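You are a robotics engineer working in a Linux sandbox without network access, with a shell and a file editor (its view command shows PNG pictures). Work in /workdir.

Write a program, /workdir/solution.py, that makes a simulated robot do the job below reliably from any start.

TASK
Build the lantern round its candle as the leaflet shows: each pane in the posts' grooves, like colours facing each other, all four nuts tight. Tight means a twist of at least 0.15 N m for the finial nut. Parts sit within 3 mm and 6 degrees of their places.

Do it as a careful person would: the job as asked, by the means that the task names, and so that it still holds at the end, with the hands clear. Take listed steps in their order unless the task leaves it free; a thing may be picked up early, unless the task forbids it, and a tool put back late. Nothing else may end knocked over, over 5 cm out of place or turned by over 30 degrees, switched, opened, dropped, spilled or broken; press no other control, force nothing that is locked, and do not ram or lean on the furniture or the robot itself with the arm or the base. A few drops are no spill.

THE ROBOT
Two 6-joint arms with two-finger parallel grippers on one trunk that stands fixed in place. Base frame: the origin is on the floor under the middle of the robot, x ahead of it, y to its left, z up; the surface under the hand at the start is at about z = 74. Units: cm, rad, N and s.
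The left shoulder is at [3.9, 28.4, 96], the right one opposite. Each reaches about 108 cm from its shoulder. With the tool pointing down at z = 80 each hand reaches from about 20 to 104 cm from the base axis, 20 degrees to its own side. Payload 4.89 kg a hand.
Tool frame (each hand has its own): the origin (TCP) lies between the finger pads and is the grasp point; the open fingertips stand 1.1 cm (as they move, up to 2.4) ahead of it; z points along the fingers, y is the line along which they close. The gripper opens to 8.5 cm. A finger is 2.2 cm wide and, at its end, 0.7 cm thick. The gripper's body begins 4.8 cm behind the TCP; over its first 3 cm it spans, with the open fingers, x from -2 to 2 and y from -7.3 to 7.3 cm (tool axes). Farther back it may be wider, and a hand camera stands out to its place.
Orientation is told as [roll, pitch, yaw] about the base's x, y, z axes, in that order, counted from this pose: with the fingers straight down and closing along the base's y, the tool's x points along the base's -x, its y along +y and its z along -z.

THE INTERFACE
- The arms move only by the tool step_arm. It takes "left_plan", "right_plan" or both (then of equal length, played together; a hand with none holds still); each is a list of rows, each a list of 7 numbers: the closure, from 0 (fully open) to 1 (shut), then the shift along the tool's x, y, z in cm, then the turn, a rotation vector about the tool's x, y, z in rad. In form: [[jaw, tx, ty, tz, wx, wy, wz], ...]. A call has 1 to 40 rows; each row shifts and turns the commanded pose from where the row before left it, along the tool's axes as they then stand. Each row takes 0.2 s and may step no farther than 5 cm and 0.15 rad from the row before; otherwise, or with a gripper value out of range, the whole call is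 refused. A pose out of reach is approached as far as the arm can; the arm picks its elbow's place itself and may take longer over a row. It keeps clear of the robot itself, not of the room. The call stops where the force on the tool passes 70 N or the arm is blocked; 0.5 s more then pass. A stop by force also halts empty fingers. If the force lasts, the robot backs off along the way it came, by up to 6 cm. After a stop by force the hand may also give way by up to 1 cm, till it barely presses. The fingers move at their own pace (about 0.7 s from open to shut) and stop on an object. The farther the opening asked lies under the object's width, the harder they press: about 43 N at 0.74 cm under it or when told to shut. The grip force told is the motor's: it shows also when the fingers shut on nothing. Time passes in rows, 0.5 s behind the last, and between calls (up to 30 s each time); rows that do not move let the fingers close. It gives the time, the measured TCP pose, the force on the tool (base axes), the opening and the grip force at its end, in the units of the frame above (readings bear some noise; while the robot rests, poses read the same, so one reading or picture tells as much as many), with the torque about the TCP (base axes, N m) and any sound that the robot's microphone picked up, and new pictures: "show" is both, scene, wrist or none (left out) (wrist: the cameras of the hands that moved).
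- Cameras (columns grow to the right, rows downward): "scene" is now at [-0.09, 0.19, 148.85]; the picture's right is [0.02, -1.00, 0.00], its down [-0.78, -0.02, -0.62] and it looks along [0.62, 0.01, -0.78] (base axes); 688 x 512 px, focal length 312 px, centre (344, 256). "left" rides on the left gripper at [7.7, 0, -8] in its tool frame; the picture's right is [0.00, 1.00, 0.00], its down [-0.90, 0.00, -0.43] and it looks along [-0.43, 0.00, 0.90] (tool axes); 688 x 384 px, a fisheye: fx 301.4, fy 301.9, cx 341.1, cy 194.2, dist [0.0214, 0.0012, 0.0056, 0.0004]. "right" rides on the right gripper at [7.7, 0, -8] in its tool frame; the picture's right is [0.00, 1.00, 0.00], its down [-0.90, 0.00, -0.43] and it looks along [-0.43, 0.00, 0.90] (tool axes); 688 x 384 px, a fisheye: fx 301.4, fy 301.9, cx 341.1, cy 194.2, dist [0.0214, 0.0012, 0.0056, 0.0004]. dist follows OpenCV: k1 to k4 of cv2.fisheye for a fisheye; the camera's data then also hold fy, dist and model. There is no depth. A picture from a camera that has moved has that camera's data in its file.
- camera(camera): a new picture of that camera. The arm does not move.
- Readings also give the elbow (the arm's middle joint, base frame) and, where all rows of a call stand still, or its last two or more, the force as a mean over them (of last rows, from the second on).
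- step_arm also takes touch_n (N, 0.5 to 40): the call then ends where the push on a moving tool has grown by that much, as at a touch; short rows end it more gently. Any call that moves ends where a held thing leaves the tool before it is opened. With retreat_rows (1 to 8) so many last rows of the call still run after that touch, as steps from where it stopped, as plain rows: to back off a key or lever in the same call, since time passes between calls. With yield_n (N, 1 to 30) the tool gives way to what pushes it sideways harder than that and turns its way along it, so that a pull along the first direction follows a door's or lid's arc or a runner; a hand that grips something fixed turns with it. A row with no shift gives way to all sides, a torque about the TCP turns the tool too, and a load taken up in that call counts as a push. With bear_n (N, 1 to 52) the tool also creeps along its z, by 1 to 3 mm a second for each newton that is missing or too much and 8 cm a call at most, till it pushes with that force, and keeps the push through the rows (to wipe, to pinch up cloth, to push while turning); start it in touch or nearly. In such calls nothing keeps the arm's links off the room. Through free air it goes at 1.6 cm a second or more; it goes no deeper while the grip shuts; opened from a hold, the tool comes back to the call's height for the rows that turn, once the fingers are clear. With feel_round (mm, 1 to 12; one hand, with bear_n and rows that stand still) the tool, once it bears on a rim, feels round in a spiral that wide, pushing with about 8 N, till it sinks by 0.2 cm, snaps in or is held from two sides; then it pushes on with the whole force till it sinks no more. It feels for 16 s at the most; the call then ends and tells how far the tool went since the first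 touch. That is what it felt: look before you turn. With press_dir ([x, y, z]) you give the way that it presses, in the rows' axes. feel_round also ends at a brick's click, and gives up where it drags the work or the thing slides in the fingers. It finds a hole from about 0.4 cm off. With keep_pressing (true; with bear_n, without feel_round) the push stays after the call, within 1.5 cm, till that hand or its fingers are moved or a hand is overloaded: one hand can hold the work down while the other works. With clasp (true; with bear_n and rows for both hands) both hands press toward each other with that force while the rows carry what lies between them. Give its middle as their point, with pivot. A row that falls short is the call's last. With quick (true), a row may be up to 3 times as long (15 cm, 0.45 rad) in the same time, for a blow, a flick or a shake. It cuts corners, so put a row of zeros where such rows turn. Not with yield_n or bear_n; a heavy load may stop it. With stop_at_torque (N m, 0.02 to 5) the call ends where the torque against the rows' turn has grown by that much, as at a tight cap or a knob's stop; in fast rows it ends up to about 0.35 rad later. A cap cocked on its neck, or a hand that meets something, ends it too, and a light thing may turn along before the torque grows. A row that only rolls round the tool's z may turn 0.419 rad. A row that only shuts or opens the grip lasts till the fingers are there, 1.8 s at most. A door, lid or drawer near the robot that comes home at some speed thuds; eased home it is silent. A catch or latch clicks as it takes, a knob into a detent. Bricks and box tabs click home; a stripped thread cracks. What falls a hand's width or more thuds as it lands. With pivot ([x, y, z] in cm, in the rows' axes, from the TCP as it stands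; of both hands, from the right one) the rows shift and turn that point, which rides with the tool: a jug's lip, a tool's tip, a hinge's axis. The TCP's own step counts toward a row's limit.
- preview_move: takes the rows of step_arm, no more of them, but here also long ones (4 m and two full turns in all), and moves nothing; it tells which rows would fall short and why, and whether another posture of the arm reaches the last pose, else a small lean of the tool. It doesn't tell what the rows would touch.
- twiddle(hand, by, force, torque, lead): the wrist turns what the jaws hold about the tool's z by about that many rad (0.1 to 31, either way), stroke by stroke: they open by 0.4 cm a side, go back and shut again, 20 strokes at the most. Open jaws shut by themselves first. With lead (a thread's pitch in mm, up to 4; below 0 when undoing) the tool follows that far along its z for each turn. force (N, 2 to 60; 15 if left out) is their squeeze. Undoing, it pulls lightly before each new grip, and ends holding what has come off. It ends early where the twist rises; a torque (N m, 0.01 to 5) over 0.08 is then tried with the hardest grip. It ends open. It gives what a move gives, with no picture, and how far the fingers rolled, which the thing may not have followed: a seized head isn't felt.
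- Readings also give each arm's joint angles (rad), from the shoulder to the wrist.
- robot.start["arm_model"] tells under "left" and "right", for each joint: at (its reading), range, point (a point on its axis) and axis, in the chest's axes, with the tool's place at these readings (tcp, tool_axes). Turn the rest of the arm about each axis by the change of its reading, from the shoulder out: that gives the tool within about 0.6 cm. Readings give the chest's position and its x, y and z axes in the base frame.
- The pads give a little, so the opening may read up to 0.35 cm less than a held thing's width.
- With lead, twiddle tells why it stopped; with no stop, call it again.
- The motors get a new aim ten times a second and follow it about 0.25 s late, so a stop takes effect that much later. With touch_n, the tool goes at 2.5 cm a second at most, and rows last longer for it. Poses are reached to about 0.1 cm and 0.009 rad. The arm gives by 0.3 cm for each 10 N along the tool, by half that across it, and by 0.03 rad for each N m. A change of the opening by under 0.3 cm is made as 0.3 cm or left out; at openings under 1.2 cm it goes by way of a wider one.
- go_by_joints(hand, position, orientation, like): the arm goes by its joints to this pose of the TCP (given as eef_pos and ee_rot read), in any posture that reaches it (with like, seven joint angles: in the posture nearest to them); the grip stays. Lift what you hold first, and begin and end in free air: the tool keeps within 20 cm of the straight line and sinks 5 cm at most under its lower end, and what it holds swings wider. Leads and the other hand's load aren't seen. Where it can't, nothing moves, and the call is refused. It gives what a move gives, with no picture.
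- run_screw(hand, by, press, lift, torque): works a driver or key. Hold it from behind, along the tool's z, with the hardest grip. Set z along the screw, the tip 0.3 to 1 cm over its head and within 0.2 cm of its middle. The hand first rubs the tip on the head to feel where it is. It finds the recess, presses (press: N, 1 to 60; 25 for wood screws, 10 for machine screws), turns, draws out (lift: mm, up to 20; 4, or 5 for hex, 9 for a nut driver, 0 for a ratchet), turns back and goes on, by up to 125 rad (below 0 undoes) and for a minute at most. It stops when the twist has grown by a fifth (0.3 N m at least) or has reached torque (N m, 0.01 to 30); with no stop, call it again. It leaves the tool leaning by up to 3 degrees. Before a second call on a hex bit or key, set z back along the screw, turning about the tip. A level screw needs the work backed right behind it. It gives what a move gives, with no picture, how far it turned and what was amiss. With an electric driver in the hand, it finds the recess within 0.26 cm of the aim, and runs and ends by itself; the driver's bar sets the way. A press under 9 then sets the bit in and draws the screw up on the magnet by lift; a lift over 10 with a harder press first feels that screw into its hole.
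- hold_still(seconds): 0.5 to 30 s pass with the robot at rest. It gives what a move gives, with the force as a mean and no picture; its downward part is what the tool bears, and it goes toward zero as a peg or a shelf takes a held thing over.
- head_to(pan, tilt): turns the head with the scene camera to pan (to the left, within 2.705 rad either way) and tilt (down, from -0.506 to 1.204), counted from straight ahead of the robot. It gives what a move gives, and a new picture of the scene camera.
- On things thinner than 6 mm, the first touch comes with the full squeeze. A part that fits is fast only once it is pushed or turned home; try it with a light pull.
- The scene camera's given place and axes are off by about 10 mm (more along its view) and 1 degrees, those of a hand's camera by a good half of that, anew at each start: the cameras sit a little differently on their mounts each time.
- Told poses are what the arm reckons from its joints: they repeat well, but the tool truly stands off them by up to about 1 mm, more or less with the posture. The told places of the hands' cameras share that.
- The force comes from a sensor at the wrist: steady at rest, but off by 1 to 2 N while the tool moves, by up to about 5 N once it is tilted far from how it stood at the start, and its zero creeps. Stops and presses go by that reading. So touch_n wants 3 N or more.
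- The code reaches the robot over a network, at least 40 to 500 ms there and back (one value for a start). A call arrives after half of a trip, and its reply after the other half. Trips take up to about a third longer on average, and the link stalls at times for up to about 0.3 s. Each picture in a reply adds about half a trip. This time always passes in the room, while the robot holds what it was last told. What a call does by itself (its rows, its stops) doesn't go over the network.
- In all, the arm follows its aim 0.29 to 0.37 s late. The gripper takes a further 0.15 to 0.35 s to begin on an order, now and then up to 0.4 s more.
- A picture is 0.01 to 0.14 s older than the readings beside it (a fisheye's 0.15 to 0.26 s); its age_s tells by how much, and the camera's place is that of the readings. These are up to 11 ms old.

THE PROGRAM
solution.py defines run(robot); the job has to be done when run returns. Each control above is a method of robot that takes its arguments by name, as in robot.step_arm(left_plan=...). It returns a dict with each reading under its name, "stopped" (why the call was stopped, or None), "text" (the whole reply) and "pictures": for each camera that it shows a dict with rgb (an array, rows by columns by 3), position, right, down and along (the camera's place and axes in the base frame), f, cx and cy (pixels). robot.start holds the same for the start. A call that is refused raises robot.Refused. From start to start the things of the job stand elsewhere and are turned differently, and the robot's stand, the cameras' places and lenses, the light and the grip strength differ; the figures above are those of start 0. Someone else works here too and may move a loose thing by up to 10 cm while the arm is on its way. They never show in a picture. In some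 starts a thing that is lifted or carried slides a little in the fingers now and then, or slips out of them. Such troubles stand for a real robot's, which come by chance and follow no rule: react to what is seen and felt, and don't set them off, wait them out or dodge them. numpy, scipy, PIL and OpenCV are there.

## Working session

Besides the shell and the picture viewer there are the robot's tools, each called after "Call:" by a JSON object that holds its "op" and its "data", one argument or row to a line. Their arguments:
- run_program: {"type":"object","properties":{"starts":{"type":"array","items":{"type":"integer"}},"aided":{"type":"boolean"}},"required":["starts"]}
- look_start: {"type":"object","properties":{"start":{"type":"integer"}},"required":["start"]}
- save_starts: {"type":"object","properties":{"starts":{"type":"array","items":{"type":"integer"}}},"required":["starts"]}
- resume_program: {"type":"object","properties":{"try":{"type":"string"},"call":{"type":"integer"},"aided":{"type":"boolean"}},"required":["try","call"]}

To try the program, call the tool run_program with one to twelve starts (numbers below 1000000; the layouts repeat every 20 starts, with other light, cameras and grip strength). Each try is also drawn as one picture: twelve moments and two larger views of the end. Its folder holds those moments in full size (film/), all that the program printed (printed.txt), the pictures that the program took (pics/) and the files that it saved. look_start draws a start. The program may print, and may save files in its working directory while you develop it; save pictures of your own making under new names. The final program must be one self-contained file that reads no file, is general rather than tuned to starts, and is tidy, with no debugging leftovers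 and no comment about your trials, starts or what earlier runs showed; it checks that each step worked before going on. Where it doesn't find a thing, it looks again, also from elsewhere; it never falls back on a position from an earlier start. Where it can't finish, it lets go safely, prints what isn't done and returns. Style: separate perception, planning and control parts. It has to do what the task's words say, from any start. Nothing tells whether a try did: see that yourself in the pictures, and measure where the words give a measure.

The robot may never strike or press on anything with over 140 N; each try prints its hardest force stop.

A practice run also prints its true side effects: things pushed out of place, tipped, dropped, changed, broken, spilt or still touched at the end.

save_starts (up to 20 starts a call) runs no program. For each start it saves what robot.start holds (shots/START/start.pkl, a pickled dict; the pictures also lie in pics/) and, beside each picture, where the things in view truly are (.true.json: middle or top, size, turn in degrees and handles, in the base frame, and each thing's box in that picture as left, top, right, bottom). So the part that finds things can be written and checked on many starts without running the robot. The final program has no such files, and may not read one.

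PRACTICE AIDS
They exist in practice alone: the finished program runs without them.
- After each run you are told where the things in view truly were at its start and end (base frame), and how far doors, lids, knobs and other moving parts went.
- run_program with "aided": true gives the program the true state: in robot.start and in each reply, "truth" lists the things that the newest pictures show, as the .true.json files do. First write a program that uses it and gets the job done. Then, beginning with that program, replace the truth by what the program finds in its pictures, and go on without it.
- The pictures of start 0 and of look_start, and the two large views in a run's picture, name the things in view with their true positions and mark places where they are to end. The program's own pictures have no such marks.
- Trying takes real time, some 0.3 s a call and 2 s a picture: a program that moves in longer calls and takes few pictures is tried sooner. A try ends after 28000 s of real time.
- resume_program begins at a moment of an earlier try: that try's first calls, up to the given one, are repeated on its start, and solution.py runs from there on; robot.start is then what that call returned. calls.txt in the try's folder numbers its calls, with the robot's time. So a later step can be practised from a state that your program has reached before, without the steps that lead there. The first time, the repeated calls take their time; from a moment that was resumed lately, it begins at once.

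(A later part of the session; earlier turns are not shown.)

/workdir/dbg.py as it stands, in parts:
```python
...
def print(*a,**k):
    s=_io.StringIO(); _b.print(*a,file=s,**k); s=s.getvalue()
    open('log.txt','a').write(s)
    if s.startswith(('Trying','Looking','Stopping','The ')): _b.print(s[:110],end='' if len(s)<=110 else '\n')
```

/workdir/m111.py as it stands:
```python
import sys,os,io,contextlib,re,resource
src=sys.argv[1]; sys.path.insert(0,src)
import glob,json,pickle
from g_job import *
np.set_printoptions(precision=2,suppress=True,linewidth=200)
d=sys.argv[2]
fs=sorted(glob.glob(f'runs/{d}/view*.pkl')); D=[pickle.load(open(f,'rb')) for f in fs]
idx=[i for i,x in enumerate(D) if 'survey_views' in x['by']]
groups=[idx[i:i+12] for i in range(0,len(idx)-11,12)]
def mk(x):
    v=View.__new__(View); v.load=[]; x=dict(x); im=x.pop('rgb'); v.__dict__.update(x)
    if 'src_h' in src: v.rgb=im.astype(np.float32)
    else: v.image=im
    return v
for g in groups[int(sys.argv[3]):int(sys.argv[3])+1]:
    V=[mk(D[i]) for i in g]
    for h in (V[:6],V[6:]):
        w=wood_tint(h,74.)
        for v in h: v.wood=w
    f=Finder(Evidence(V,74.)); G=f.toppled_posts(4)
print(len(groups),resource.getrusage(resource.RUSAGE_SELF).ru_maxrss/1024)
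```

```bash
cd /workdir; grep -n "Looking again.*post\|Stopping.*post" runs/*/printed.txt | cut -c1-140 | head -30; grep -ln "toppled\|stray\|lying(" m*.py t*.py fuzz.py | tr '\n' ' '
```

```text
runs/018_start0/printed.txt:23:Looking again: the post isn't where it was seen.
runs/018_start0/printed.txt:36:Looking again: the post isn't where it was seen.
runs/018_start0/printed.txt:49:Looking again: the post isn't where it was seen.
runs/018_start0/printed.txt:62:Looking again: the post isn't where it was seen.
runs/018_start0/printed.txt:82:Looking again: the post isn't where it was seen.
runs/019_start5/printed.txt:1:Looking again: no hand can get at the post.
runs/019_start5/printed.txt:2:Looking again: no hand can get at the post.
runs/019_start5/printed.txt:3:Looking again: no hand can get at the post.
runs/019_start5/printed.txt:4:Looking again: no hand can get at the post.
runs/019_start5/printed.txt:5:Looking again: no hand can get at the post.
runs/019_start5/printed.txt:6:Stopping: no hand can get at the post. Not in place: post, amber pane, amber pane, violet pane, violet pane, r
runs/019_start8/printed.txt:1:Looking again: the post left the left hand.
runs/019_start8/printed.txt:2:Looking again: no post is to be seen.
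runs/019_start8/printed.txt:3:Looking again: no post is to be seen.
runs/019_start8/printed.txt:4:Looking again: no post is to be seen.
runs/019_start8/printed.txt:5:Looking again: no post is to be seen.
runs/019_start8/printed.txt:6:Looking again: no post is to be seen.
runs/019_start8/printed.txt:7:Stopping: no post is to be seen. Not in place: post, amber pane, amber pane, violet pane, violet pane, roof, n
runs/021_start12/printed.txt:1:Looking again: the post left the left hand.
runs/021_start12/printed.txt:2:Looking again: no post is to be seen.
runs/021_start12/printed.txt:3:Looking again: no post is to be seen.
runs/021_start12/printed.txt:4:Looking again: no post is to be seen.
runs/021_start12/printed.txt:5:Stopping: no post is to be seen. Not done: post, amber pane, amber pane, violet pane, violet pane, roof, nut,
runs/021_start16/printed.txt:1:Looking again: the post has slid in the fingers.
runs/021_start16/printed.txt:2:Looking again: no post is to be seen.
runs/021_start16/printed.txt:3:Looking again: no post is to be seen.
runs/021_start16/printed.txt:4:Looking again: no post is to be seen.
runs/021_start16/printed.txt:5:Stopping: no post is to be seen. Not done: post, amber pane, amber pane, violet pane, violet pane, roof, nut,
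runs/021_start19/printed.txt:3:Looking again: the post has slid in the fingers.
runs/021_start19/printed.txt:4:Looking again: no post is to be seen.
m111.py m44.py m46.py m55.py m56.py m64.py m65.py m67.py m73.py m76.py m77.py t_drop.py fuzz.py 
```

```bash
cd /workdir; for d in 019_start8 021_start12 021_start16; do ls runs/$d/view*.pkl | wc -l; for s in /workdir/src /workdir/old/src_h; do python3 m111.py $s $d 1 2>&1 | tail -5 | cut -c1-110 & done | sort | uniq -c; wait; done
```

```text
0
      1 0 85.10546875
      1 0 85.12109375
93
      2         guess 1.23 [62.49 31.65 75.  ] [-0.82  0.57  0.  ]
      2         guess 1.36 [66.51 28.85 75.  ] [ 0.82 -0.57  0.  ]
      2         guess 1.48 [63.74 30.75 75.  ] [-0.87  0.5   0.  ]
      2         guess 1.7 [65.01 29.85 75.  ] [ 0.82 -0.57  0.  ]
      1 5 504.50390625
      1 5 643.99609375
97
      2         guess 1.49 [44.26 37.54 79.63] [ 0.05 -0.54  0.84]
      2         guess 1.51 [44.26 32.96 79.63] [0.05 0.54 0.84]
      2         guess 1.67 [44.   34.48 78.75] [-0.   -0.73  0.68]
      2         guess 1.78 [44. 36. 75.] [0. 1. 0.]
      1 5 524.61328125
      1 5 648.35546875
ls: cannot access 'runs/019_start8/view*.pkl': No such file or directory
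```

```bash
cd /workdir; cp solution.py old/final_e.py; cp -r src old/src_i; nohup setsid bash -c 'for i in $(seq 1 900); do echo $(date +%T) $(free -m | awk "/Mem/{print \$3}"); sleep 3; done' > v/mem.txt 2>&1 &
echo started
```

```text
started
```

Call:
{"op": "run_program", "data": {
  "starts": [139,140,141,142,146,127,128,129]
}}

```text
start 139: the program ran to its end; ended at 1415 s after 642 calls; force stops 0; side effects: none; picture: runs/047_start139/film.png
truly, at the start (base frame, cm): lantern candle middle [85.2, -5.7, 76.9], turned 114.0 degrees; grooved post middle [79.0, 27.3, 80.9], turned -89.0 degrees; grooved post middle [79.1, 20.7, 80.9], turned -89.0 degrees; grooved post middle [85.6, 27.4, 80.9], turned -89.0 degrees; grooved post middle [85.7, 20.8, 80.9], turned -89.0 degrees; amber pane middle [74.0, -5.7, 80.2], turned 0.0 degrees; violet pane middle [74.1, -17.7, 80.2], turned 0.0 degrees; amber pane middle [74.0, -9.7, 80.2], turned 0.0 degrees; violet pane middle [74.1, -13.7, 80.2], turned 0.0 degrees; lantern roof middle [59.4, 34.8, 76.1], turned 80.0 degrees; finial nut middle [56.9, -17.6, 75.1], turned 170.0 degrees; finial nut middle [58.3, 17.5, 75.1], turned 6.0 degrees; finial nut middle [49.8, 0.8, 75.1], turned -2.0 degrees; finial nut middle [58.2, 11.9, 75.1], turned 24.0 degrees; pane rack middle [74.0, -11.7, 75.7], turned -90.0 degrees; lantern base middle [71.0, 7.5, 80.7], turned -90.0 degrees
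truly, at the end (base frame, cm): grooved post middle [65.9, 2.3, 80.7], turned 0.0 degrees; grooved post middle [76.3, 2.2, 80.7], turned 90.0 degrees; grooved post middle [76.3, 12.6, 80.7], turned -179.0 degrees; grooved post middle [65.9, 12.7, 80.7], turned -90.0 degrees; amber pane middle [65.9, 7.5, 80.6], turned 90.0 degrees; amber pane middle [76.3, 7.5, 80.6], turned 90.0 degrees; violet pane middle [71.1, 2.2, 80.6], turned 0.0 degrees; lantern roof middle [71.0, 7.5, 88.3], turned 90.0 degrees; finial nut middle [65.8, 12.6, 87.6], turned -49.0 degrees; finial nut middle [76.2, 12.7, 87.6], turned 179.0 degrees; finial nut middle [76.2, 2.3, 87.6], turned 101.0 degrees; finial nut middle [65.8, 2.2, 87.6], turned 164.0 degrees
Looking again: the nut isn't where it was seen.
The lantern is built, and its four nuts are tight.

start 140: the program ran to its end; ended at 1299 s after 616 calls; force stops 0; side effects: none; picture: runs/047_start140/film.png
truly, at the start (base frame, cm): lantern candle middle [44.0, -25.2, 76.9], turned -9.0 degrees; grooved post middle [67.8, 24.4, 80.9], turned -53.0 degrees; grooved post middle [71.7, 19.1, 80.9], turned -53.0 degrees; grooved post middle [73.0, 28.4, 80.9], turned -53.0 degrees; grooved post middle [77.0, 23.1, 80.9], turned -53.0 degrees; amber pane middle [63.6, -19.3, 80.2], turned -1.0 degrees; violet pane middle [63.4, -31.3, 80.2], turned -1.0 degrees; amber pane middle [63.5, -23.3, 80.2], turned -1.0 degrees; violet pane middle [63.5, -27.3, 80.2], turned -1.0 degrees; lantern roof middle [46.1, 6.1, 76.1], turned 128.0 degrees; finial nut middle [65.9, 10.7, 75.1], turned 155.0 degrees; finial nut middle [72.5, -18.4, 75.1], turned -103.0 degrees; finial nut middle [53.9, -14.7,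 75.1], turned -51.0 degrees; finial nut middle [44.5, -11.0, 75.1], turned -150.0 degrees; lantern base middle [66.0, -2.5, 80.7], turned -90.0 degrees; peg board middle [72.4, 23.8, 75.5], turned -53.0 degrees
truly, at the end (base frame, cm): grooved post middle [71.2, -7.7, 80.7], turned 90.0 degrees; grooved post middle [60.8, -7.7, 80.7], turned 1.0 degrees; grooved post middle [60.7, 2.6, 80.7], turned -90.0 degrees; violet pane middle [66.0, -7.7, 80.6], turned 1.0 degrees; amber pane middle [60.8, -2.5, 80.6], turned -89.0 degrees; lantern roof middle [65.9, -2.6, 88.3], turned 91.0 degrees; finial nut middle [60.8, -7.7, 87.6], turned -28.0 degrees; finial nut middle [71.1, 2.7, 87.6], turned 32.0 degrees; finial nut middle [60.7, 2.7, 87.6], turned 87.0 degrees; finial nut middle [71.2, -7.7, 87.6], turned -150.0 degrees; pane rack middle [63.5, -25.3, 75.7], turned -91.0 degrees
The lantern is built, and its four nuts are tight.

start 141: the program ran to its end; ended at 1582 s after 667 calls; force stops 0; side effects: none; picture: runs/047_start141/film.png
truly, at the start (base frame, cm): lantern candle middle [56.6, -4.8, 76.9], turned 125.0 degrees; grooved post middle [83.0, 24.0, 80.9], turned -99.0 degrees; grooved post middle [82.0, 17.4, 80.9], turned -99.0 degrees; grooved post middle [89.5, 23.0, 80.9], turned -99.0 degrees; grooved post middle [88.5, 16.5, 80.9], turned -99.0 degrees; amber pane middle [74.2, -17.3, 80.2], turned 4.0 degrees; violet pane middle [75.1, -29.2, 80.2], turned 4.0 degrees; amber pane middle [74.5, -21.3, 80.2], turned 4.0 degrees; violet pane middle [74.8, -25.2, 80.2], turned 4.0 degrees; lantern roof middle [67.8, 20.9, 76.1], turned 129.0 degrees; finial nut middle [48.5, -27.4, 75.1], turned 151.0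 degrees; finial nut middle [84.8, -37.8, 75.1], turned -156.0 degrees; finial nut middle [85.8, -15.9, 75.1], turned 52.0 degrees; finial nut middle [71.0, -34.9, 75.1], turned 69.0 degrees; peg board middle [85.7, 20.2, 75.5], turned -99.0 degrees; pane rack middle [74.6, -23.2, 75.7], turned -86.0 degrees
truly, at the end (base frame, cm): grooved post middle [70.7, -7.7, 80.7], turned 0.0 degrees; grooved post middle [81.1, -7.9, 80.7], turned 89.0 degrees; grooved post middle [70.8, 2.7, 80.7], turned -91.0 degrees; amber pane middle [70.7, -2.6, 80.6], turned 89.0 degrees; violet pane middle [75.8, -7.8, 80.6], turned -1.0 degrees; lantern roof middle [75.9, -2.6, 88.3], turned 89.0 degrees; finial nut middle [81.1, -7.8, 87.6], turned -110.0 degrees; finial nut middle [70.7, -7.7, 87.6], turned -62.0 degrees; finial nut middle [81.2, 2.6, 87.6], turned -151.0 degrees; finial nut middle [70.8, 2.7, 87.6], turned 118.0 degrees
Looking again: the roof isn't where it was seen.
The lantern is built, and its four nuts are tight.

start 142: the program ran to its end; ended at 1547 s after 625 calls; force stops 0; side effects: none; picture: runs/047_start142/film.png
truly, at the start (base frame, cm): lantern candle middle [52.8, 16.5, 76.9], turned 7.0 degrees; grooved post middle [73.6, 34.0, 80.9], turned -108.0 degrees; grooved post middle [71.5, 27.7, 80.9], turned -108.0 degrees; grooved post middle [79.9, 31.9, 80.9], turned -108.0 degrees; grooved post middle [77.8, 25.6, 80.9], turned -108.0 degrees; amber pane middle [75.4, -3.3, 80.2], turned 16.0 degrees; violet pane middle [78.8, -14.8, 80.2], turned 16.0 degrees; amber pane middle [76.5, -7.2, 80.2], turned 16.0 degrees; violet pane middle [77.7, -11.0, 80.2], turned 16.0 degrees; lantern roof middle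 [49.4, 31.4, 76.1], turned -133.0 degrees; finial nut middle [60.6, 18.2, 75.1], turned 79.0 degrees; finial nut middle [87.3, -8.4, 75.1], turned 3.0 degrees; finial nut middle [82.8, 3.9, 75.1], turned 102.0 degrees; finial nut middle [82.4, 15.2, 75.1], turned 27.0 degrees; peg board middle [75.7, 29.8, 75.5], turned -108.0 degrees; pane rack middle [77.1, -9.1, 75.7], turned -74.0 degrees
truly, at the end (base frame, cm): grooved post middle [65.8, 7.4, 80.7], turned 0.0 degrees; grooved post middle [76.2, 7.3, 80.7], turned 90.0 degrees; grooved post middle [76.3, 17.7, 80.7], turned -179.0 degrees; grooved post middle [65.7, 17.8, 80.7], turned -90.0 degrees; amber pane middle [65.8, 12.5, 80.6], turned 90.0 degrees; violet pane middle [71.0, 7.3, 80.6], turned 0.0 degrees; amber pane middle [76.3, 12.6, 80.6], turned 89.0 degrees; lantern roof middle [71.0, 12.6, 88.3], turned -90.0 degrees; finial nut middle [76.2, 7.3, 87.6], turned 178.0 degrees; finial nut middle [65.8, 7.3, 87.6], turned 135.0 degrees; finial nut middle [76.2, 17.7, 87.6], turned -163.0 degrees; finial nut middle [65.8, 17.7, 87.6], turned 49.0 degrees
The lantern is built, and its four nuts are tight.

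start 146: the program ran to its end; ended at 1645 s after 747 calls; force stops 0; side effects: none; picture: runs/047_start146/film.png
truly, at the start (base frame, cm): lantern candle middle [58.6, -24.5, 76.9], turned 6.0 degrees; grooved post middle [63.1, 26.4, 80.9], turned -86.0 degrees; grooved post middle [63.5, 19.8, 80.9], turned -86.0 degrees; grooved post middle [69.7, 26.9, 80.9], turned -86.0 degrees; grooved post middle [70.1, 20.3, 80.9], turned -86.0 degrees; amber pane middle [71.7, -15.5, 80.2], turned 26.0 degrees; violet pane middle [76.9, -26.3, 80.2], turned 26.0 degrees; amber pane middle [73.4, -19.1, 80.2], turned 26.0 degrees; violet pane middle [75.1, -22.7, 80.2], turned 26.0 degrees; lantern roof middle [45.2, 5.6, 76.1], turned -57.0 degrees; finial nut middle [57.8, -12.6, 75.1], turned -169.0 degrees; finial nut middle [77.9, -2.5, 75.1], turned -19.0 degrees; finial nut middle [61.3, -30.1, 75.1], turned -8.0 degrees; finial nut middle [42.4, -24.0, 75.1], turned 103.0 degrees; lantern base middle [66.0, 2.5, 80.7], turned -90.0 degrees; peg board middle [66.6, 23.3, 75.5], turned -86.0 degrees
truly, at the end (base frame, cm): grooved post middle [71.3, -2.7, 80.7], turned 91.0 degrees; grooved post middle [60.9, -2.9, 80.7], turned 1.0 degrees; grooved post middle [60.8, 7.6, 80.7], turned -89.0 degrees; amber pane middle [60.8, 2.3, 80.6], turned 90.0 degrees; violet pane middle [66.0, -2.8, 80.6], turned 1.0 degrees; lantern roof middle [66.1, 2.4, 88.3], turned -89.0 degrees; finial nut middle [60.9, -2.8, 87.6], turned 17.0 degrees; finial nut middle [60.8, 7.6, 87.6], turned 32.0 degrees; finial nut middle [71.2, 7.6, 87.6], turned 136.0 degrees; finial nut middle [71.3, -2.8, 87.6], turned -96.0 degrees
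Looking again: the candle isn't where it was seen.
Looking again: the nut left the right hand.
Looking again: the nut left the right hand.
The lantern is built, and its four nuts are tight.

start 127: the program ran to its end; ended at 1358 s after 664 calls; force stops 0; side effects: none; picture: runs/047_start127/film.png
truly, at the start (base frame, cm): lantern candle middle [83.1, -27.1, 76.9], turned -35.0 degrees; grooved post middle [82.1, 40.6, 80.9], turned -96.0 degrees; grooved post middle [81.4, 34.0, 80.9], turned -96.0 degrees; grooved post middle [88.6, 40.0, 80.9], turned -96.0 degrees; grooved post middle [88.0, 33.4, 80.9], turned -96.0 degrees; amber pane middle [81.1, -0.5, 80.2], turned -5.0 degrees; violet pane middle [80.0, -12.4, 80.2], turned -5.0 degrees; amber pane middle [80.7, -4.5, 80.2], turned -5.0 degrees; violet pane middle [80.3, -8.5, 80.2], turned -5.0 degrees; lantern roof middle [60.2, 35.1, 76.1], turned -37.0 degrees; finial nut middle [71.4, -14.2, 75.1], turned 128.0 degrees; finial nut middle [59.6, -23.5, 75.1], turned -97.0 degrees; finial nut middle [65.9, -0.8, 75.1], turned -48.0 degrees; finial nut middle [61.8, -14.9, 75.1], turned -92.0 degrees; peg board middle [85.0, 37.0, 75.5], turned -96.0 degrees; lantern base middle [76.0, 12.5, 80.7], turned -90.0 degrees
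truly, at the end (base frame, cm): grooved post middle [70.7, 7.2, 80.7], turned 0.0 degrees; grooved post middle [81.2, 7.2, 80.7], turned 89.0 degrees; grooved post middle [81.2, 17.6, 80.7], turned 180.0 degrees; grooved post middle [70.7, 17.6, 80.7], turned -90.0 degrees; amber pane middle [81.2, 12.4, 80.6], turned -90.0 degrees; amber pane middle [70.8, 12.3, 80.6], turned -90.0 degrees; violet pane middle [75.9, 7.2, 80.6], turned 0.0 degrees; lantern roof middle [75.9, 12.4, 88.3], turned 0.0 degrees; finial nut middle [81.2, 17.6, 87.6], turned -146.0 degrees; finial nut middle [81.1, 7.2, 87.6], turned -35.0 degrees; finial nut middle [70.7, 7.3, 87.6], turned 176.0 degrees; finial nut middle [70.8, 17.7, 87.6], turned -24.0 degrees
The lantern is built, and its four nuts are tight.

start 128: the program ran to its end; ended at 1346 s after 647 calls; force stops 0; side effects: none; picture: runs/047_start128/film.png
truly, at the start (base frame, cm): lantern candle middle [52.4, 20.4, 76.9], turned 44.0 degrees; grooved post middle [68.7, 35.7, 80.9], turned -81.0 degrees; grooved post middle [69.8, 29.2, 80.9], turned -81.0 degrees; grooved post middle [75.2, 36.8, 80.9], turned -81.0 degrees; grooved post middle [76.3, 30.3, 80.9], turned -81.0 degrees; amber pane middle [77.8, -7.0, 80.2], turned -35.0 degrees; violet pane middle [71.0, -16.9, 80.2], turned -35.0 degrees; amber pane middle [75.5, -10.3, 80.2], turned -35.0 degrees; violet pane middle [73.3, -13.6, 80.2], turned -35.0 degrees; lantern roof middle [44.8, 33.1, 76.1], turned -167.0 degrees; finial nut middle [44.7, 10.2, 75.1], turned 26.0 degrees; finial nut middle [57.1, -8.7, 75.1], turned -92.0 degrees; finial nut middle [48.3, -3.2, 75.1], turned -85.0 degrees; finial nut middle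 [47.5, -17.8, 75.1], turned 165.0 degrees; peg board middle [72.5, 33.0, 75.5], turned -81.0 degrees; pane rack middle [74.4, -12.0, 75.7], turned -125.0 degrees
truly, at the end (base frame, cm): grooved post middle [71.1, 2.2, 80.7], turned 90.0 degrees; grooved post middle [60.8, 2.3, 80.7], turned -1.0 degrees; grooved post middle [60.8, 12.7, 80.7], turned -90.0 degrees; grooved post middle [71.2, 12.6, 80.7], turned 180.0 degrees; amber pane middle [71.1, 7.4, 80.6], turned -91.0 degrees; violet pane middle [65.9, 2.2, 80.6], turned -1.0 degrees; amber pane middle [60.8, 7.5, 80.6], turned -90.0 degrees; lantern roof middle [65.9, 7.4, 88.3], turned 180.0 degrees; finial nut middle [71.1, 2.2, 87.6], turned 115.0 degrees; finial nut middle [71.2, 12.6, 87.6], turned 37.0 degrees; finial nut middle [60.7, 2.3, 87.6], turned -3.0 degrees; finial nut middle [60.8, 12.7, 87.6], turned -126.0 degrees; peg board middle [72.5, 33.0, 75.5], turned -81.0 degrees
The lantern is built, and its four nuts are tight.

start 129: the program ran to its end; ended at 1431 s after 676 calls; force stops 0; side effects: none; picture: runs/047_start129/film.png
truly, at the start (base frame, cm): lantern candle middle [45.1, -14.7, 76.9], turned 44.0 degrees; grooved post middle [66.2, 20.8, 80.9], turned -81.0 degrees; grooved post middle [67.2, 14.3, 80.9], turned -81.0 degrees; grooved post middle [72.7, 21.9, 80.9], turned -81.0 degrees; grooved post middle [73.7, 15.4, 80.9], turned -81.0 degrees; amber pane middle [73.5, -8.7, 80.2], turned -6.0 degrees; violet pane middle [72.2, -20.6, 80.2], turned -6.0 degrees; amber pane middle [73.0, -12.7, 80.2], turned -6.0 degrees; violet pane middle [72.6, -16.7, 80.2], turned -6.0 degrees; lantern roof middle [54.6, 20.4, 76.1],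 turned 92.0 degrees; finial nut middle [85.1, 2.2, 75.1], turned -162.0 degrees; finial nut middle [62.2, -17.5, 75.1], turned -54.0 degrees; finial nut middle [60.6, -8.6, 75.1], turned -66.0 degrees; finial nut middle [73.9, -31.9, 75.1], turned -115.0 degrees; pane rack middle [72.8, -14.7, 75.7], turned -96.0 degrees; peg board middle [70.0, 18.1, 75.5], turned -81.0 degrees
truly, at the end (base frame, cm): grooved post middle [76.3, -2.7, 80.7], turned 90.0 degrees; grooved post middle [65.8, -2.6, 80.7], turned 0.0 degrees; grooved post middle [65.7, 7.8, 80.7], turned -90.0 degrees; grooved post middle [76.2, 7.8, 80.7], turned -180.0 degrees; violet pane middle [71.0, -2.6, 80.6], turned 0.0 degrees; amber pane middle [65.8, 2.6, 80.6], turned -90.0 degrees; violet pane middle [70.9, 7.8, 80.6], turned 0.0 degrees; lantern roof middle [71.0, 2.6, 88.3], turned 90.0 degrees; finial nut middle [76.2, 7.7, 87.6], turned 142.0 degrees; finial nut middle [65.8, 7.7, 87.6], turned -74.0 degrees; finial nut middle [76.2, -2.7, 87.6], turned 68.0 degrees; finial nut middle [65.8, -2.7, 87.6], turned 2.0 degrees
Looking again: the fingers didn't close on the nut.
The lantern is built, and its four nuts are tight.
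```

```bash
cd /workdir; sort -k2 -n v/mem.txt | tail -3; head -2 v/mem.txt; cat inner.py; python3 inner.py 047; python3 - <<'E'
import cv2,glob,numpy as np
ims=[]
for d in sorted(glob.glob('runs/047_*')):
    im=cv2.imread(d+'/film.png'); print(d,im.shape)
E
```

```text
nohup: failed to run command 'setsid': No such file or directory
nohup: failed to run command 'setsid': No such file or directory
from rp import *
run=sys.argv[1]
C={3:(76,-2.5),4:(66,2.5),5:(76,-2.5),6:(66,2.5),7:(76,12.5),8:(66,7.5),9:(71,2.5),10:(66,-2.5),11:(66,-2.5),12:(66,-2.5),13:(81,-7.5),14:(66,-2.5),15:(71,7.5),16:(71,2.5),17:(71,7.5),18:(76,7.5),19:(71,7.5),0:(66,-2.5),1:(76,-2.5),2:(71,12.5)}
ims=[]
for d in sorted(glob.glob(f'runs/{run}_start*')):
    s=int(d.split('start')[1]); c=np.array([*C[s%20],80.7]); best=None
    F=pics(d[5:])[24:]; V=[pv(f,opening=3) for f in F]
    over=[v.side=='right' and np.hypot(*(v.tool[:2,3]-c[:2]))<2.5 and v.tool[2,3]>90 for v in V]
    k=max(i for i in range(1,len(V)-1) if all(over[i-1:i+2]) and abs(wrapped(yaw_of(V[i].tool)-yaw_of(V[i-1].tool)))>1.5 and abs(wrapped(yaw_of(V[i].tool)-yaw_of(V[i+1].tool)))>1.5 and V[i].tool[2,3]<94.5)
    v=V[k]; print(s,v.n,v.tool[:3,3])
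    a=show(v,at=c,size=(340,300),f=1,g=.7); cv2.putText(a,f'{s} #{v.n}',(5,20),0,.6,(0,0,255),2); ims.append(a)
grid(ims,4)
127 388 [75.741 12.37  92.366]
128 371 [66.036  7.56  92.397]
129 359 [71.195  2.532 92.473]
139 357 [71.119  7.553 92.463]
140 361 [66.019 -2.511 92.338]
141 329 [75.979 -2.509 92.403]
142 386 [70.986 12.446 92.297]
146 398 [66.084  2.429 92.387]
runs/047_start127 (1000, 1280, 3)
runs/047_start128 (1000, 1280, 3)
runs/047_start129 (1000, 1280, 3)
runs/047_start139 (1000, 1280, 3)
runs/047_start140 (1000, 1280, 3)
runs/047_start141 (1000, 1280, 3)
runs/047_start142 (1000, 1280, 3)
runs/047_start146 (1000, 1280, 3)
```

View /workdir/v/a.png

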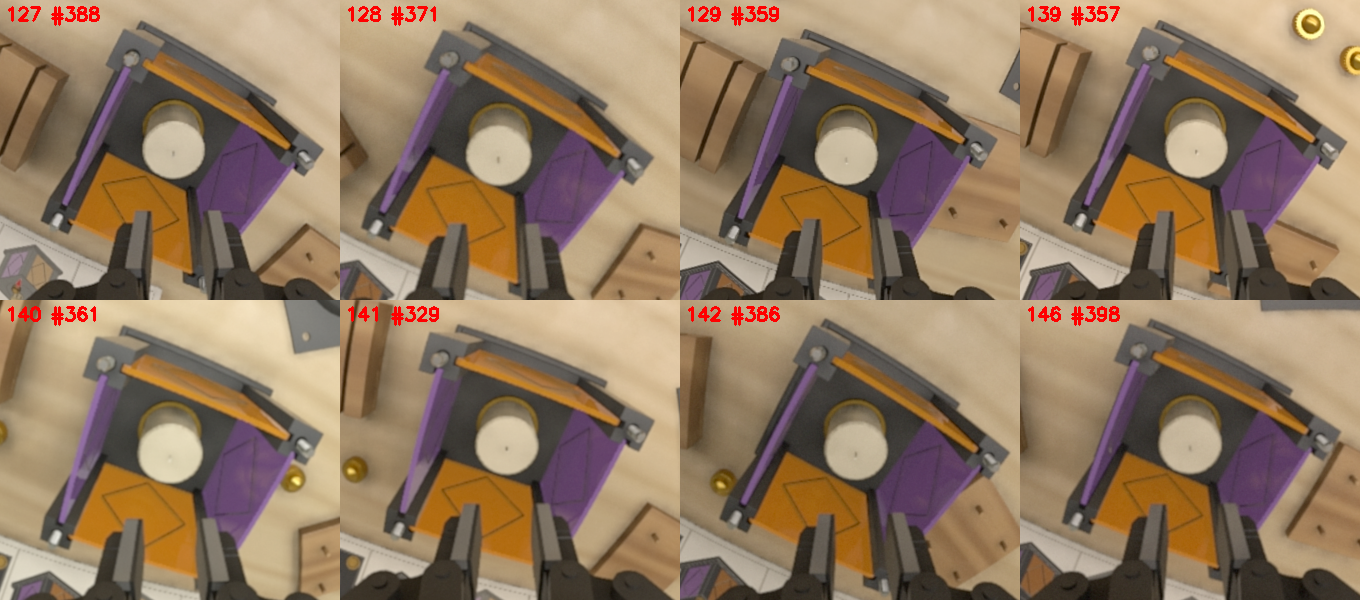

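```bash
cd /workdir; ls runs/047_start146/film; python3 - <<'E'
import cv2,glob,numpy as np
ims=[]
for d in sorted(glob.glob('runs/047_*')):
    im=cv2.imread(d+'/film.png')[520:]; im=cv2.resize(im,None,fx=.62,fy=.62,interpolation=cv2.INTER_AREA); cv2.putText(im,d[-3:],(5,40),0,.8,(0,0,255),2); ims.append(im)
cv2.imwrite('v/a.png',np.vstack([np.hstack(ims[i:i+2]) for i in range(0,8,2)]))
E
```

```text
00_0s.png
01_54s.png
02_105s.png
03_183s.png
04_265s.png
05_410s.png
06_571s.png
07_830s.png
08_972s.png
09_1198s.png
10_1406s.png
11_1645s.png
```

View /workdir/v/a.png

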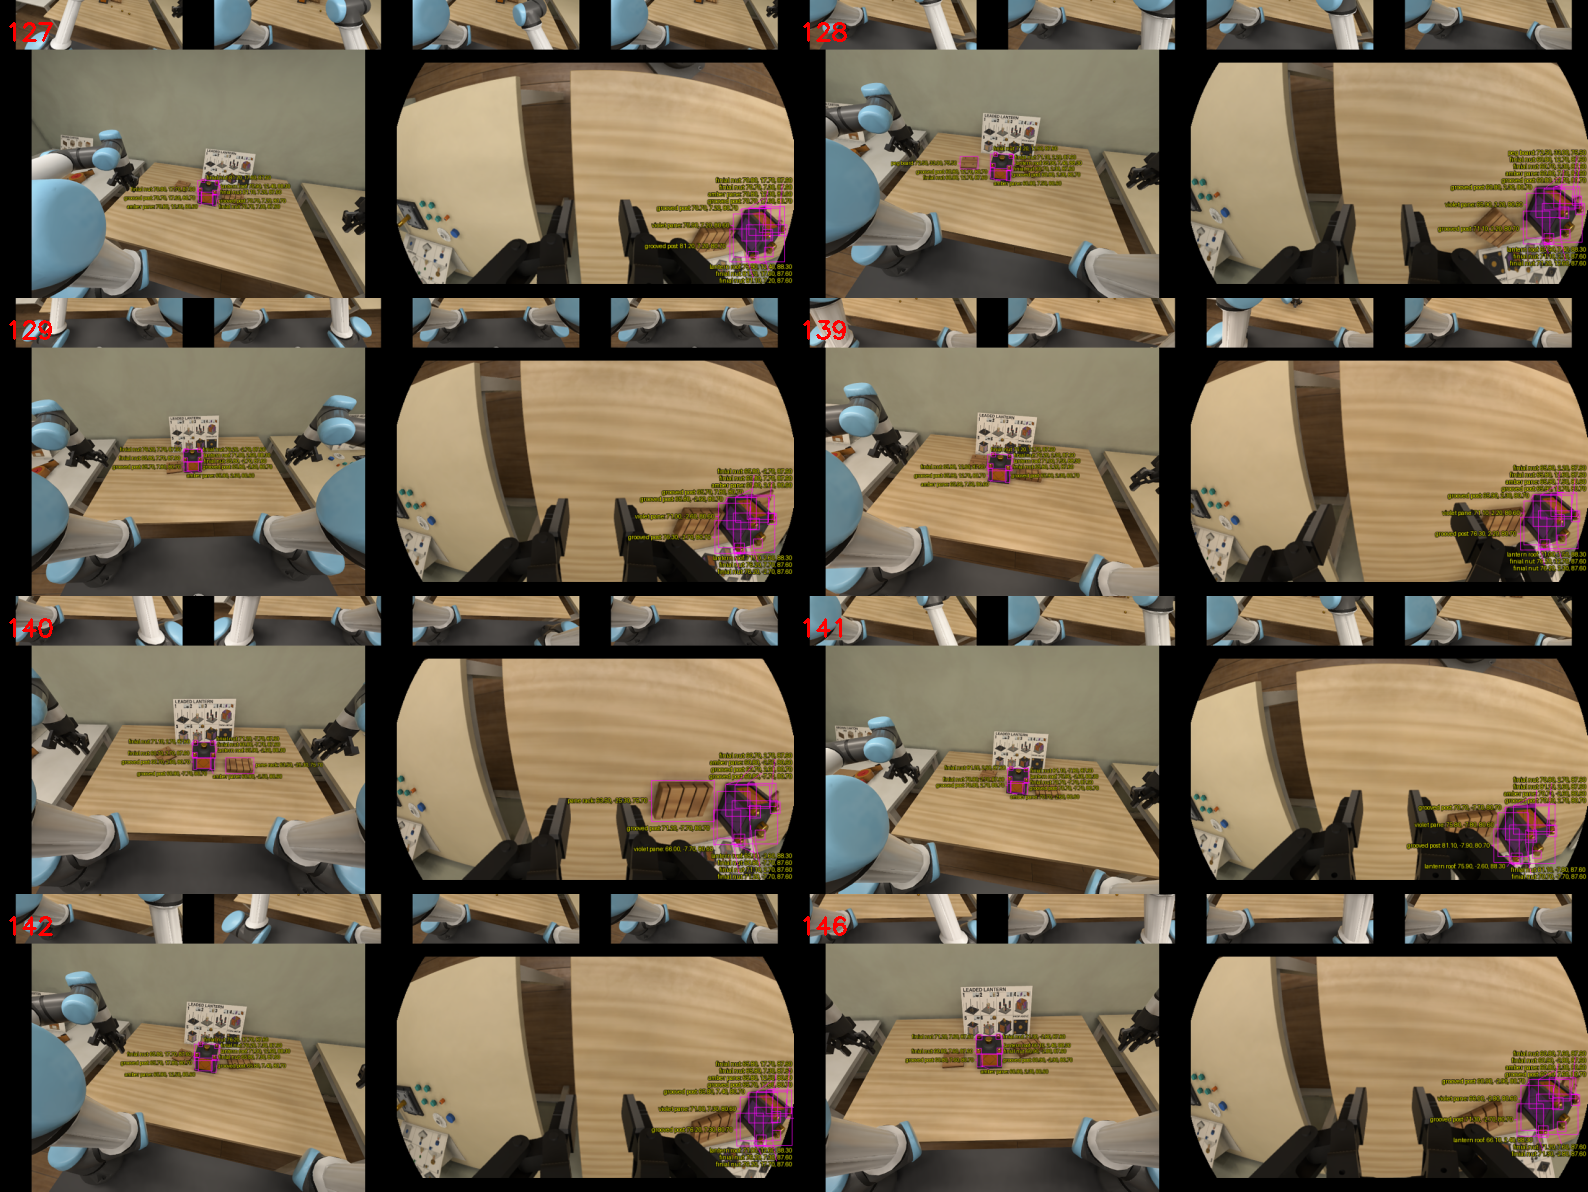

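Call:
{"op": "run_program", "data": {
  "starts": [130,131,132,133,134,135,136,137]
}}

```text
start 130: the program ran to its end; ended at 1435 s after 610 calls; force stops 0; side effects: none; picture: runs/048_start130/film.png
truly, at the start (base frame, cm): lantern candle middle [55.5, -22.5, 76.9], turned 149.0 degrees; grooved post middle [70.0, 16.0, 80.9], turned -82.0 degrees; grooved post middle [70.9, 9.4, 80.9], turned -82.0 degrees; grooved post middle [76.5, 16.9, 80.9], turned -82.0 degrees; grooved post middle [77.5, 10.4, 80.9], turned -82.0 degrees; amber pane middle [70.9, -16.0, 80.2], turned -24.0 degrees; violet pane middle [66.0, -27.0, 80.2], turned -24.0 degrees; amber pane middle [69.3, -19.7, 80.2], turned -24.0 degrees; violet pane middle [67.6, -23.3, 80.2], turned -24.0 degrees; lantern roof middle [57.9, 17.2, 76.1], turned -95.0 degrees; finial nut middle [79.6, -19.2, 75.1], turned 22.0 degrees; finial nut middle [70.4, -38.0, 75.1], turned 163.0 degrees; finial nut middle [52.5, -0.4, 75.1], turned 13.0 degrees; finial nut middle [64.7, -34.2, 75.1], turned 140.0 degrees; pane rack middle [68.4, -21.5, 75.7], turned -114.0 degrees; peg board middle [73.7, 13.2, 75.5], turned -82.0 degrees
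truly, at the end (base frame, cm): grooved post middle [71.2, -7.8, 80.7], turned 89.0 degrees; grooved post middle [60.8, -7.8, 80.7], turned 0.0 degrees; grooved post middle [60.8, 2.6, 80.7], turned -90.0 degrees; violet pane middle [65.9, -7.8, 80.6], turned 0.0 degrees; amber pane middle [60.9, -2.5, 80.6], turned -90.0 degrees; lantern roof middle [65.9, -2.6, 88.3], turned -90.0 degrees; finial nut middle [71.2, 2.6, 87.6], turned 177.0 degrees; finial nut middle [60.7, -7.7, 87.6], turned -14.0 degrees; finial nut middle [71.1, -7.8, 87.6], turned 157.0 degrees; finial nut middle [60.8, 2.7, 87.6], turned -161.0 degrees
The lantern is built, and its four nuts are tight.

start 131: the program ran to its end; ended at 1366 s after 626 calls; force stops 0; side effects: none; picture: runs/048_start131/film.png
truly, at the start (base frame, cm): lantern candle middle [60.8, -32.4, 76.9], turned 112.0 degrees; grooved post middle [70.3, 22.1, 80.9], turned -105.0 degrees; grooved post middle [68.6, 15.7, 80.9], turned -105.0 degrees; grooved post middle [76.7, 20.4, 80.9], turned -105.0 degrees; grooved post middle [75.0, 14.0, 80.9], turned -105.0 degrees; amber pane middle [74.3, -16.2, 80.2], turned 6.0 degrees; violet pane middle [75.7, -28.2, 80.2], turned 6.0 degrees; amber pane middle [74.8, -20.2, 80.2], turned 6.0 degrees; violet pane middle [75.2, -24.2, 80.2], turned 6.0 degrees; lantern roof middle [45.6, 14.6, 76.1], turned 110.0 degrees; finial nut middle [62.4, -17.0, 75.1], turned 174.0 degrees; finial nut middle [85.6, -31.5, 75.1], turned 62.0 degrees; finial nut middle [79.0, -5.9, 75.1], turned 108.0 degrees; finial nut middle [52.1, -3.3, 75.1], turned 173.0 degrees; pane rack middle [75.0, -22.2, 75.7], turned -84.0 degrees; lantern base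 middle [66.0, -2.5, 80.7], turned -90.0 degrees
truly, at the end (base frame, cm): grooved post middle [60.8, -7.7, 80.7], turned 0.0 degrees; grooved post middle [71.2, -7.7, 80.7], turned 90.0 degrees; grooved post middle [60.7, 2.7, 80.7], turned -90.0 degrees; amber pane middle [60.8, -2.5, 80.6], turned 90.0 degrees; violet pane middle [66.0, -7.7, 80.6], turned 0.0 degrees; lantern roof middle [66.0, -2.5, 88.3], turned 90.0 degrees; finial nut middle [60.7, 2.7, 87.6], turned -138.0 degrees; finial nut middle [71.1, 2.7, 87.6], turned 167.0 degrees; finial nut middle [60.7, -7.7, 87.6], turned 73.0 degrees; finial nut middle [71.1, -7.7, 87.6], turned -61.0 degrees
The lantern is built, and its four nuts are tight.

start 132: the program ran to its end; ended at 1781 s after 895 calls; force stops 0; side effects: none; picture: runs/048_start132/film.png
truly, at the start (base frame, cm): lantern candle middle [59.4, -15.5, 76.9], turned -15.0 degrees; grooved post middle [65.3, 19.3, 80.9], turned -81.0 degrees; grooved post middle [66.3, 12.8, 80.9], turned -81.0 degrees; grooved post middle [71.8, 20.3, 80.9], turned -81.0 degrees; grooved post middle [72.9, 13.8, 80.9], turned -81.0 degrees; amber pane middle [75.4, -21.6, 80.2], turned -5.0 degrees; violet pane middle [74.3, -33.5, 80.2], turned -5.0 degrees; amber pane middle [75.0, -25.6, 80.2], turned -5.0 degrees; violet pane middle [74.6, -29.5, 80.2], turned -5.0 degrees; lantern roof middle [39.7, 13.6, 76.1], turned 131.0 degrees; finial nut middle [53.4, -5.5, 75.1], turned 75.0 degrees; finial nut middle [54.9, -24.4, 75.1], turned 132.0 degrees; finial nut middle [76.4, -5.3, 75.1], turned 99.0 degrees; finial nut middle [75.6, -38.8, 75.1], turned 88.0 degrees; peg board middle [69.1, 16.6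, 75.5], turned -81.0 degrees; lantern base middle [66.0, -2.5, 80.7], turned -90.0 degrees
truly, at the end (base frame, cm): grooved post middle [71.2, -7.7, 80.7], turned 90.0 degrees; grooved post middle [60.7, -7.7, 80.7], turned 0.0 degrees; grooved post middle [60.8, 2.6, 80.7], turned -90.0 degrees; grooved post middle [71.3, 2.7, 80.7], turned -180.0 degrees; violet pane middle [66.0, -7.8, 80.6], turned 0.0 degrees; amber pane middle [60.8, -2.5, 80.6], turned -90.0 degrees; violet pane middle [66.0, 2.6, 80.6], turned 0.0 degrees; lantern roof middle [66.0, -2.5, 88.3], turned 90.0 degrees; finial nut middle [71.2, -7.7, 87.6], turned -170.0 degrees; finial nut middle [60.8, -7.7, 87.6], turned 180.0 degrees; finial nut middle [60.8, 2.7, 87.6], turned 119.0 degrees; finial nut middle [71.2, 2.7, 87.6], turned 118.0 degrees
Looking again: the violet pane left the right hand.
Looking again: the nut left the right hand.
Looking again: the nut left the right hand.
The lantern is built, and its four nuts are tight.

start 133: the program ran to its end; ended at 1549 s after 681 calls; force stops 0; side effects: none; picture: runs/048_start133/film.png
truly, at the start (base frame, cm): lantern candle middle [93.0, -30.5, 76.9], turned -36.0 degrees; grooved post middle [84.4, 19.1, 80.9], turned -93.0 degrees; grooved post middle [84.0, 12.5, 80.9], turned -93.0 degrees; grooved post middle [91.0, 18.8, 80.9], turned -93.0 degrees; grooved post middle [90.6, 12.2, 80.9], turned -93.0 degrees; amber pane middle [80.9, -24.0, 80.2], turned -26.0 degrees; violet pane middle [75.6, -34.7, 80.2], turned -26.0 degrees; amber pane middle [79.1, -27.6, 80.2], turned -26.0 degrees; violet pane middle [77.4, -31.2, 80.2], turned -26.0 degrees; lantern roof middle [63.4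, 18.4, 76.1], turned -70.0 degrees; finial nut middle [66.5, -2.5, 75.1], turned -25.0 degrees; finial nut middle [101.5, -41.0, 75.1], turned -133.0 degrees; finial nut middle [61.2, -23.1, 75.1], turned 98.0 degrees; finial nut middle [93.0, -13.8, 75.1], turned -3.0 degrees; peg board middle [87.5, 15.7, 75.5], turned -93.0 degrees; lantern base middle [81.0, -7.5, 80.7], turned -90.0 degrees
truly, at the end (base frame, cm): grooved post middle [75.8, -12.7, 80.7], turned 0.0 degrees; grooved post middle [75.8, -2.2, 80.7], turned -89.0 degrees; grooved post middle [86.2, -2.3, 80.7], turned 180.0 degrees; violet pane middle [80.9, -12.7, 80.6], turned 0.0 degrees; amber pane middle [75.8, -7.4, 80.6], turned -90.0 degrees; violet pane middle [81.0, -2.3, 80.6], turned 0.0 degrees; lantern roof middle [80.9, -7.5, 88.3], turned -90.0 degrees; finial nut middle [75.8, -12.7, 87.6], turned 157.0 degrees; finial nut middle [86.2, -12.7, 87.6], turned -12.0 degrees; finial nut middle [75.8, -2.3, 87.6], turned 132.0 degrees; finial nut middle [86.2, -2.3, 87.6], turned 10.0 degrees
The lantern is built, and its four nuts are tight.

start 134: the program ran to its end; ended at 1569 s after 700 calls; force stops 0; side effects: none; picture: runs/048_start134/film.png
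truly, at the start (base frame, cm): lantern candle middle [47.6, -39.6, 76.9], turned 84.0 degrees; grooved post middle [73.2, 20.3, 80.9], turned -118.0 degrees; grooved post middle [70.1, 14.5, 80.9], turned -118.0 degrees; grooved post middle [79.0, 17.2, 80.9], turned -118.0 degrees; grooved post middle [75.9, 11.4, 80.9], turned -118.0 degrees; amber pane middle [67.6, -24.1, 80.2], turned -15.0 degrees; violet pane middle [64.5, -35.6, 80.2], turned -15.0 degrees; amber pane middle [66.6, -27.9, 80.2], turned -15.0 degrees; violet pane middle [65.5, -31.8, 80.2], turned -15.0 degrees; lantern roof middle [53.2, 23.4, 76.1], turned -157.0 degrees; finial nut middle [52.0, -12.6, 75.1], turned -14.0 degrees; finial nut middle [72.4, -13.7, 75.1], turned -118.0 degrees; finial nut middle [60.4, 10.8, 75.1], turned -155.0 degrees; finial nut middle [47.8, -5.3, 75.1], turned 57.0 degrees; pane rack middle [66.1, -29.8, 75.7], turned -105.0 degrees; lantern base middle [66.0, -2.5, 80.7], turned -90.0 degrees
truly, at the end (base frame, cm): grooved post middle [60.7, -7.7, 80.7], turned 0.0 degrees; grooved post middle [71.1, -7.7, 80.7], turned 90.0 degrees; grooved post middle [60.7, 2.8, 80.7], turned -90.0 degrees; violet pane middle [65.9, -7.6, 80.6], turned 0.0 degrees; amber pane middle [60.7, -2.5, 80.6], turned -90.0 degrees; lantern roof middle [65.9, -2.5, 88.3], turned 180.0 degrees; finial nut middle [60.7, 2.7, 87.6], turned 45.0 degrees; finial nut middle [60.7, -7.7, 87.6], turned -32.0 degrees; finial nut middle [71.1, 2.7, 87.6], turned -21.0 degrees; finial nut middle [71.1, -7.7, 87.6], turned 77.0 degrees; pane rack middle [66.0, -30.0, 75.7], turned -105.0 degrees
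Looking again: the violet pane left the right hand.
Looking again: the nut left the right hand.
The lantern is built, and its four nuts are tight.

start 135: the program ran to its end; ended at 1673 s after 745 calls; force stops 0; side effects: none; picture: runs/048_start135/film.png
truly, at the start (base frame, cm): lantern candle middle [83.8, 5.2, 76.9], turned 24.0 degrees; grooved post middle [77.1, 31.3, 80.9], turned -99.0 degrees; grooved post middle [76.1, 24.7, 80.9], turned -99.0 degrees; grooved post middle [83.6, 30.2, 80.9], turned -99.0 degrees; grooved post middle [82.6, 23.7, 80.9], turned -99.0 degrees; amber pane middle [66.4, -9.7, 80.2], turned 2.0 degrees; violet pane middle [66.9, -21.7, 80.2], turned 2.0 degrees; amber pane middle [66.6, -13.7, 80.2], turned 2.0 degrees; violet pane middle [66.7, -17.7, 80.2], turned 2.0 degrees; lantern roof middle [57.2, 28.8, 76.1], turned 109.0 degrees; finial nut middle [95.4, -22.8, 75.1], turned -3.0 degrees; finial nut middle [43.7, -6.6, 75.1], turned 121.0 degrees; finial nut middle [78.9, -26.0, 75.1], turned 42.0 degrees; finial nut middle [85.0, -4.7, 75.1], turned -6.0 degrees; peg board middle [79.8, 27.5, 75.5], turned -99.0 degrees; pane rack middle [66.7, -15.7, 75.7], turned -88.0 degrees
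truly, at the end (base frame, cm): grooved post middle [65.9, 2.2, 80.7], turned 0.0 degrees; grooved post middle [76.2, 2.2, 80.7], turned 90.0 degrees; grooved post middle [65.8, 12.6, 80.7], turned -90.0 degrees; amber pane middle [65.8, 7.5, 80.6], turned 91.0 degrees; violet pane middle [71.0, 2.3, 80.6], turned 0.0 degrees; lantern roof middle [71.0, 7.5, 88.3], turned 90.0 degrees; finial nut middle [76.2, 12.7, 87.6], turned 117.0 degrees; finial nut middle [76.2, 2.3, 87.6], turned 154.0 degrees; finial nut middle [65.8, 12.7, 87.6], turned 172.0 degrees; finial nut middle [65.8, 2.3, 87.6], turned 137.0 degrees
Looking again: the nut left the right hand.
Looking again: the nut isn't where it was seen.
Looking again: the nut left the right hand.
The lantern is built, and its four nuts are tight.

start 136: the program ran to its end; ended at 2238 s after 955 calls; force stops 0; side effects: none; picture: runs/048_start136/film.png
truly, at the start (base frame, cm): lantern candle middle [48.4, 7.3, 76.9], turned -147.0 degrees; grooved post middle [75.0, 24.6, 80.9], turned -56.0 degrees; grooved post middle [78.7, 19.1, 80.9], turned -56.0 degrees; grooved post middle [80.5, 28.2, 80.9], turned -56.0 degrees; grooved post middle [84.1, 22.7, 80.9], turned -56.0 degrees; amber pane middle [63.8, -11.8, 80.2], turned 36.0 degrees; violet pane middle [70.9, -21.5, 80.2], turned 36.0 degrees; amber pane middle [66.2, -15.0, 80.2], turned 36.0 degrees; violet pane middle [68.6, -18.3, 80.2], turned 36.0 degrees; lantern roof middle [57.6, 22.4, 76.1], turned -154.0 degrees; finial nut middle [56.3, 9.5, 75.1], turned -129.0 degrees; finial nut middle [59.3, -1.8, 75.1], turned 10.0 degrees; finial nut middle [53.4, -24.6, 75.1], turned -131.0 degrees; finial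 nut middle [54.5, -2.2, 75.1], turned 116.0 degrees; pane rack middle [67.4, -16.7, 75.7], turned -54.0 degrees; peg board middle [79.6, 23.6, 75.5], turned -56.0 degrees
truly, at the end (base frame, cm): grooved post middle [76.2, -2.8, 80.7], turned 90.0 degrees; grooved post middle [65.8, -2.7, 80.7], turned 0.0 degrees; grooved post middle [65.8, 7.7, 80.7], turned -90.0 degrees; amber pane middle [65.8, 2.5, 80.6], turned 90.0 degrees; violet pane middle [70.9, -2.8, 80.6], turned 0.0 degrees; lantern roof middle [71.0, 2.5, 88.3], turned 180.0 degrees; finial nut middle [76.2, 7.7, 87.6], turned 19.0 degrees; finial nut middle [65.8, 7.7, 87.6], turned 77.0 degrees; finial nut middle [65.8, -2.7, 87.6], turned 36.0 degrees; finial nut middle [76.2, -2.7, 87.6], turned 116.0 degrees
Looking again: the nut left the right hand.
Looking again: the nut hasn't caught its thread.
Looking again: the nut isn't where it was seen.
Looking again: the nut hasn't caught its thread.
Looking again: the nut left the left hand.
Looking again: the nut isn't where it was seen.
The lantern is built, and its four nuts are tight.

start 137: the program ran to its end; ended at 1357 s after 655 calls; force stops 0; side effects: none; picture: runs/048_start137/film.png
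truly, at the start (base frame, cm): lantern candle middle [70.7, -10.7, 76.9], turned 5.0 degrees; grooved post middle [72.1, 30.8, 80.9], turned -58.0 degrees; grooved post middle [75.5, 25.2, 80.9], turned -58.0 degrees; grooved post middle [77.7, 34.3, 80.9], turned -58.0 degrees; grooved post middle [81.1, 28.7, 80.9], turned -58.0 degrees; amber pane middle [82.9, -4.1, 80.2], turned -8.0 degrees; violet pane middle [81.2, -16.0, 80.2], turned -8.0 degrees; amber pane middle [82.4, -8.1, 80.2], turned -8.0 degrees; violet pane middle [81.8, -12.0, 80.2], turned -8.0 degrees; lantern roof middle [48.9, 17.3, 76.1], turned -110.0 degrees; finial nut middle [85.4, 10.4, 75.1], turned 73.0 degrees; finial nut middle [44.1, -20.7, 75.1], turned -52.0 degrees; finial nut middle [50.7, -16.7, 75.1], turned -117.0 degrees; finial nut middle [60.0, -11.5, 75.1], turned -44.0 degrees; peg board middle [76.6, 29.8, 75.5], turned -58.0 degrees; lantern base middle [71.0, 7.5, 80.7], turned -90.0 degrees
truly, at the end (base frame, cm): grooved post middle [76.2, 2.3, 80.7], turned 90.0 degrees; grooved post middle [65.8, 2.3, 80.7], turned 0.0 degrees; grooved post middle [65.9, 12.7, 80.7], turned -90.0 degrees; grooved post middle [76.3, 12.7, 80.7], turned -180.0 degrees; amber pane middle [76.3, 7.5, 80.6], turned -90.0 degrees; violet pane middle [71.0, 2.3, 80.6], turned 0.0 degrees; amber pane middle [65.9, 7.4, 80.6], turned -90.0 degrees; lantern roof middle [71.0, 7.5, 88.3], turned -90.0 degrees; finial nut middle [76.2, 12.7, 87.6], turned -61.0 degrees; finial nut middle [76.2, 2.3, 87.6], turned 25.0 degrees; finial nut middle [65.8, 12.7, 87.6], turned 1.0 degrees; finial nut middle [65.8, 2.3, 87.6], turned 99.0 degrees
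The lantern is built, and its four nuts are tight.
```

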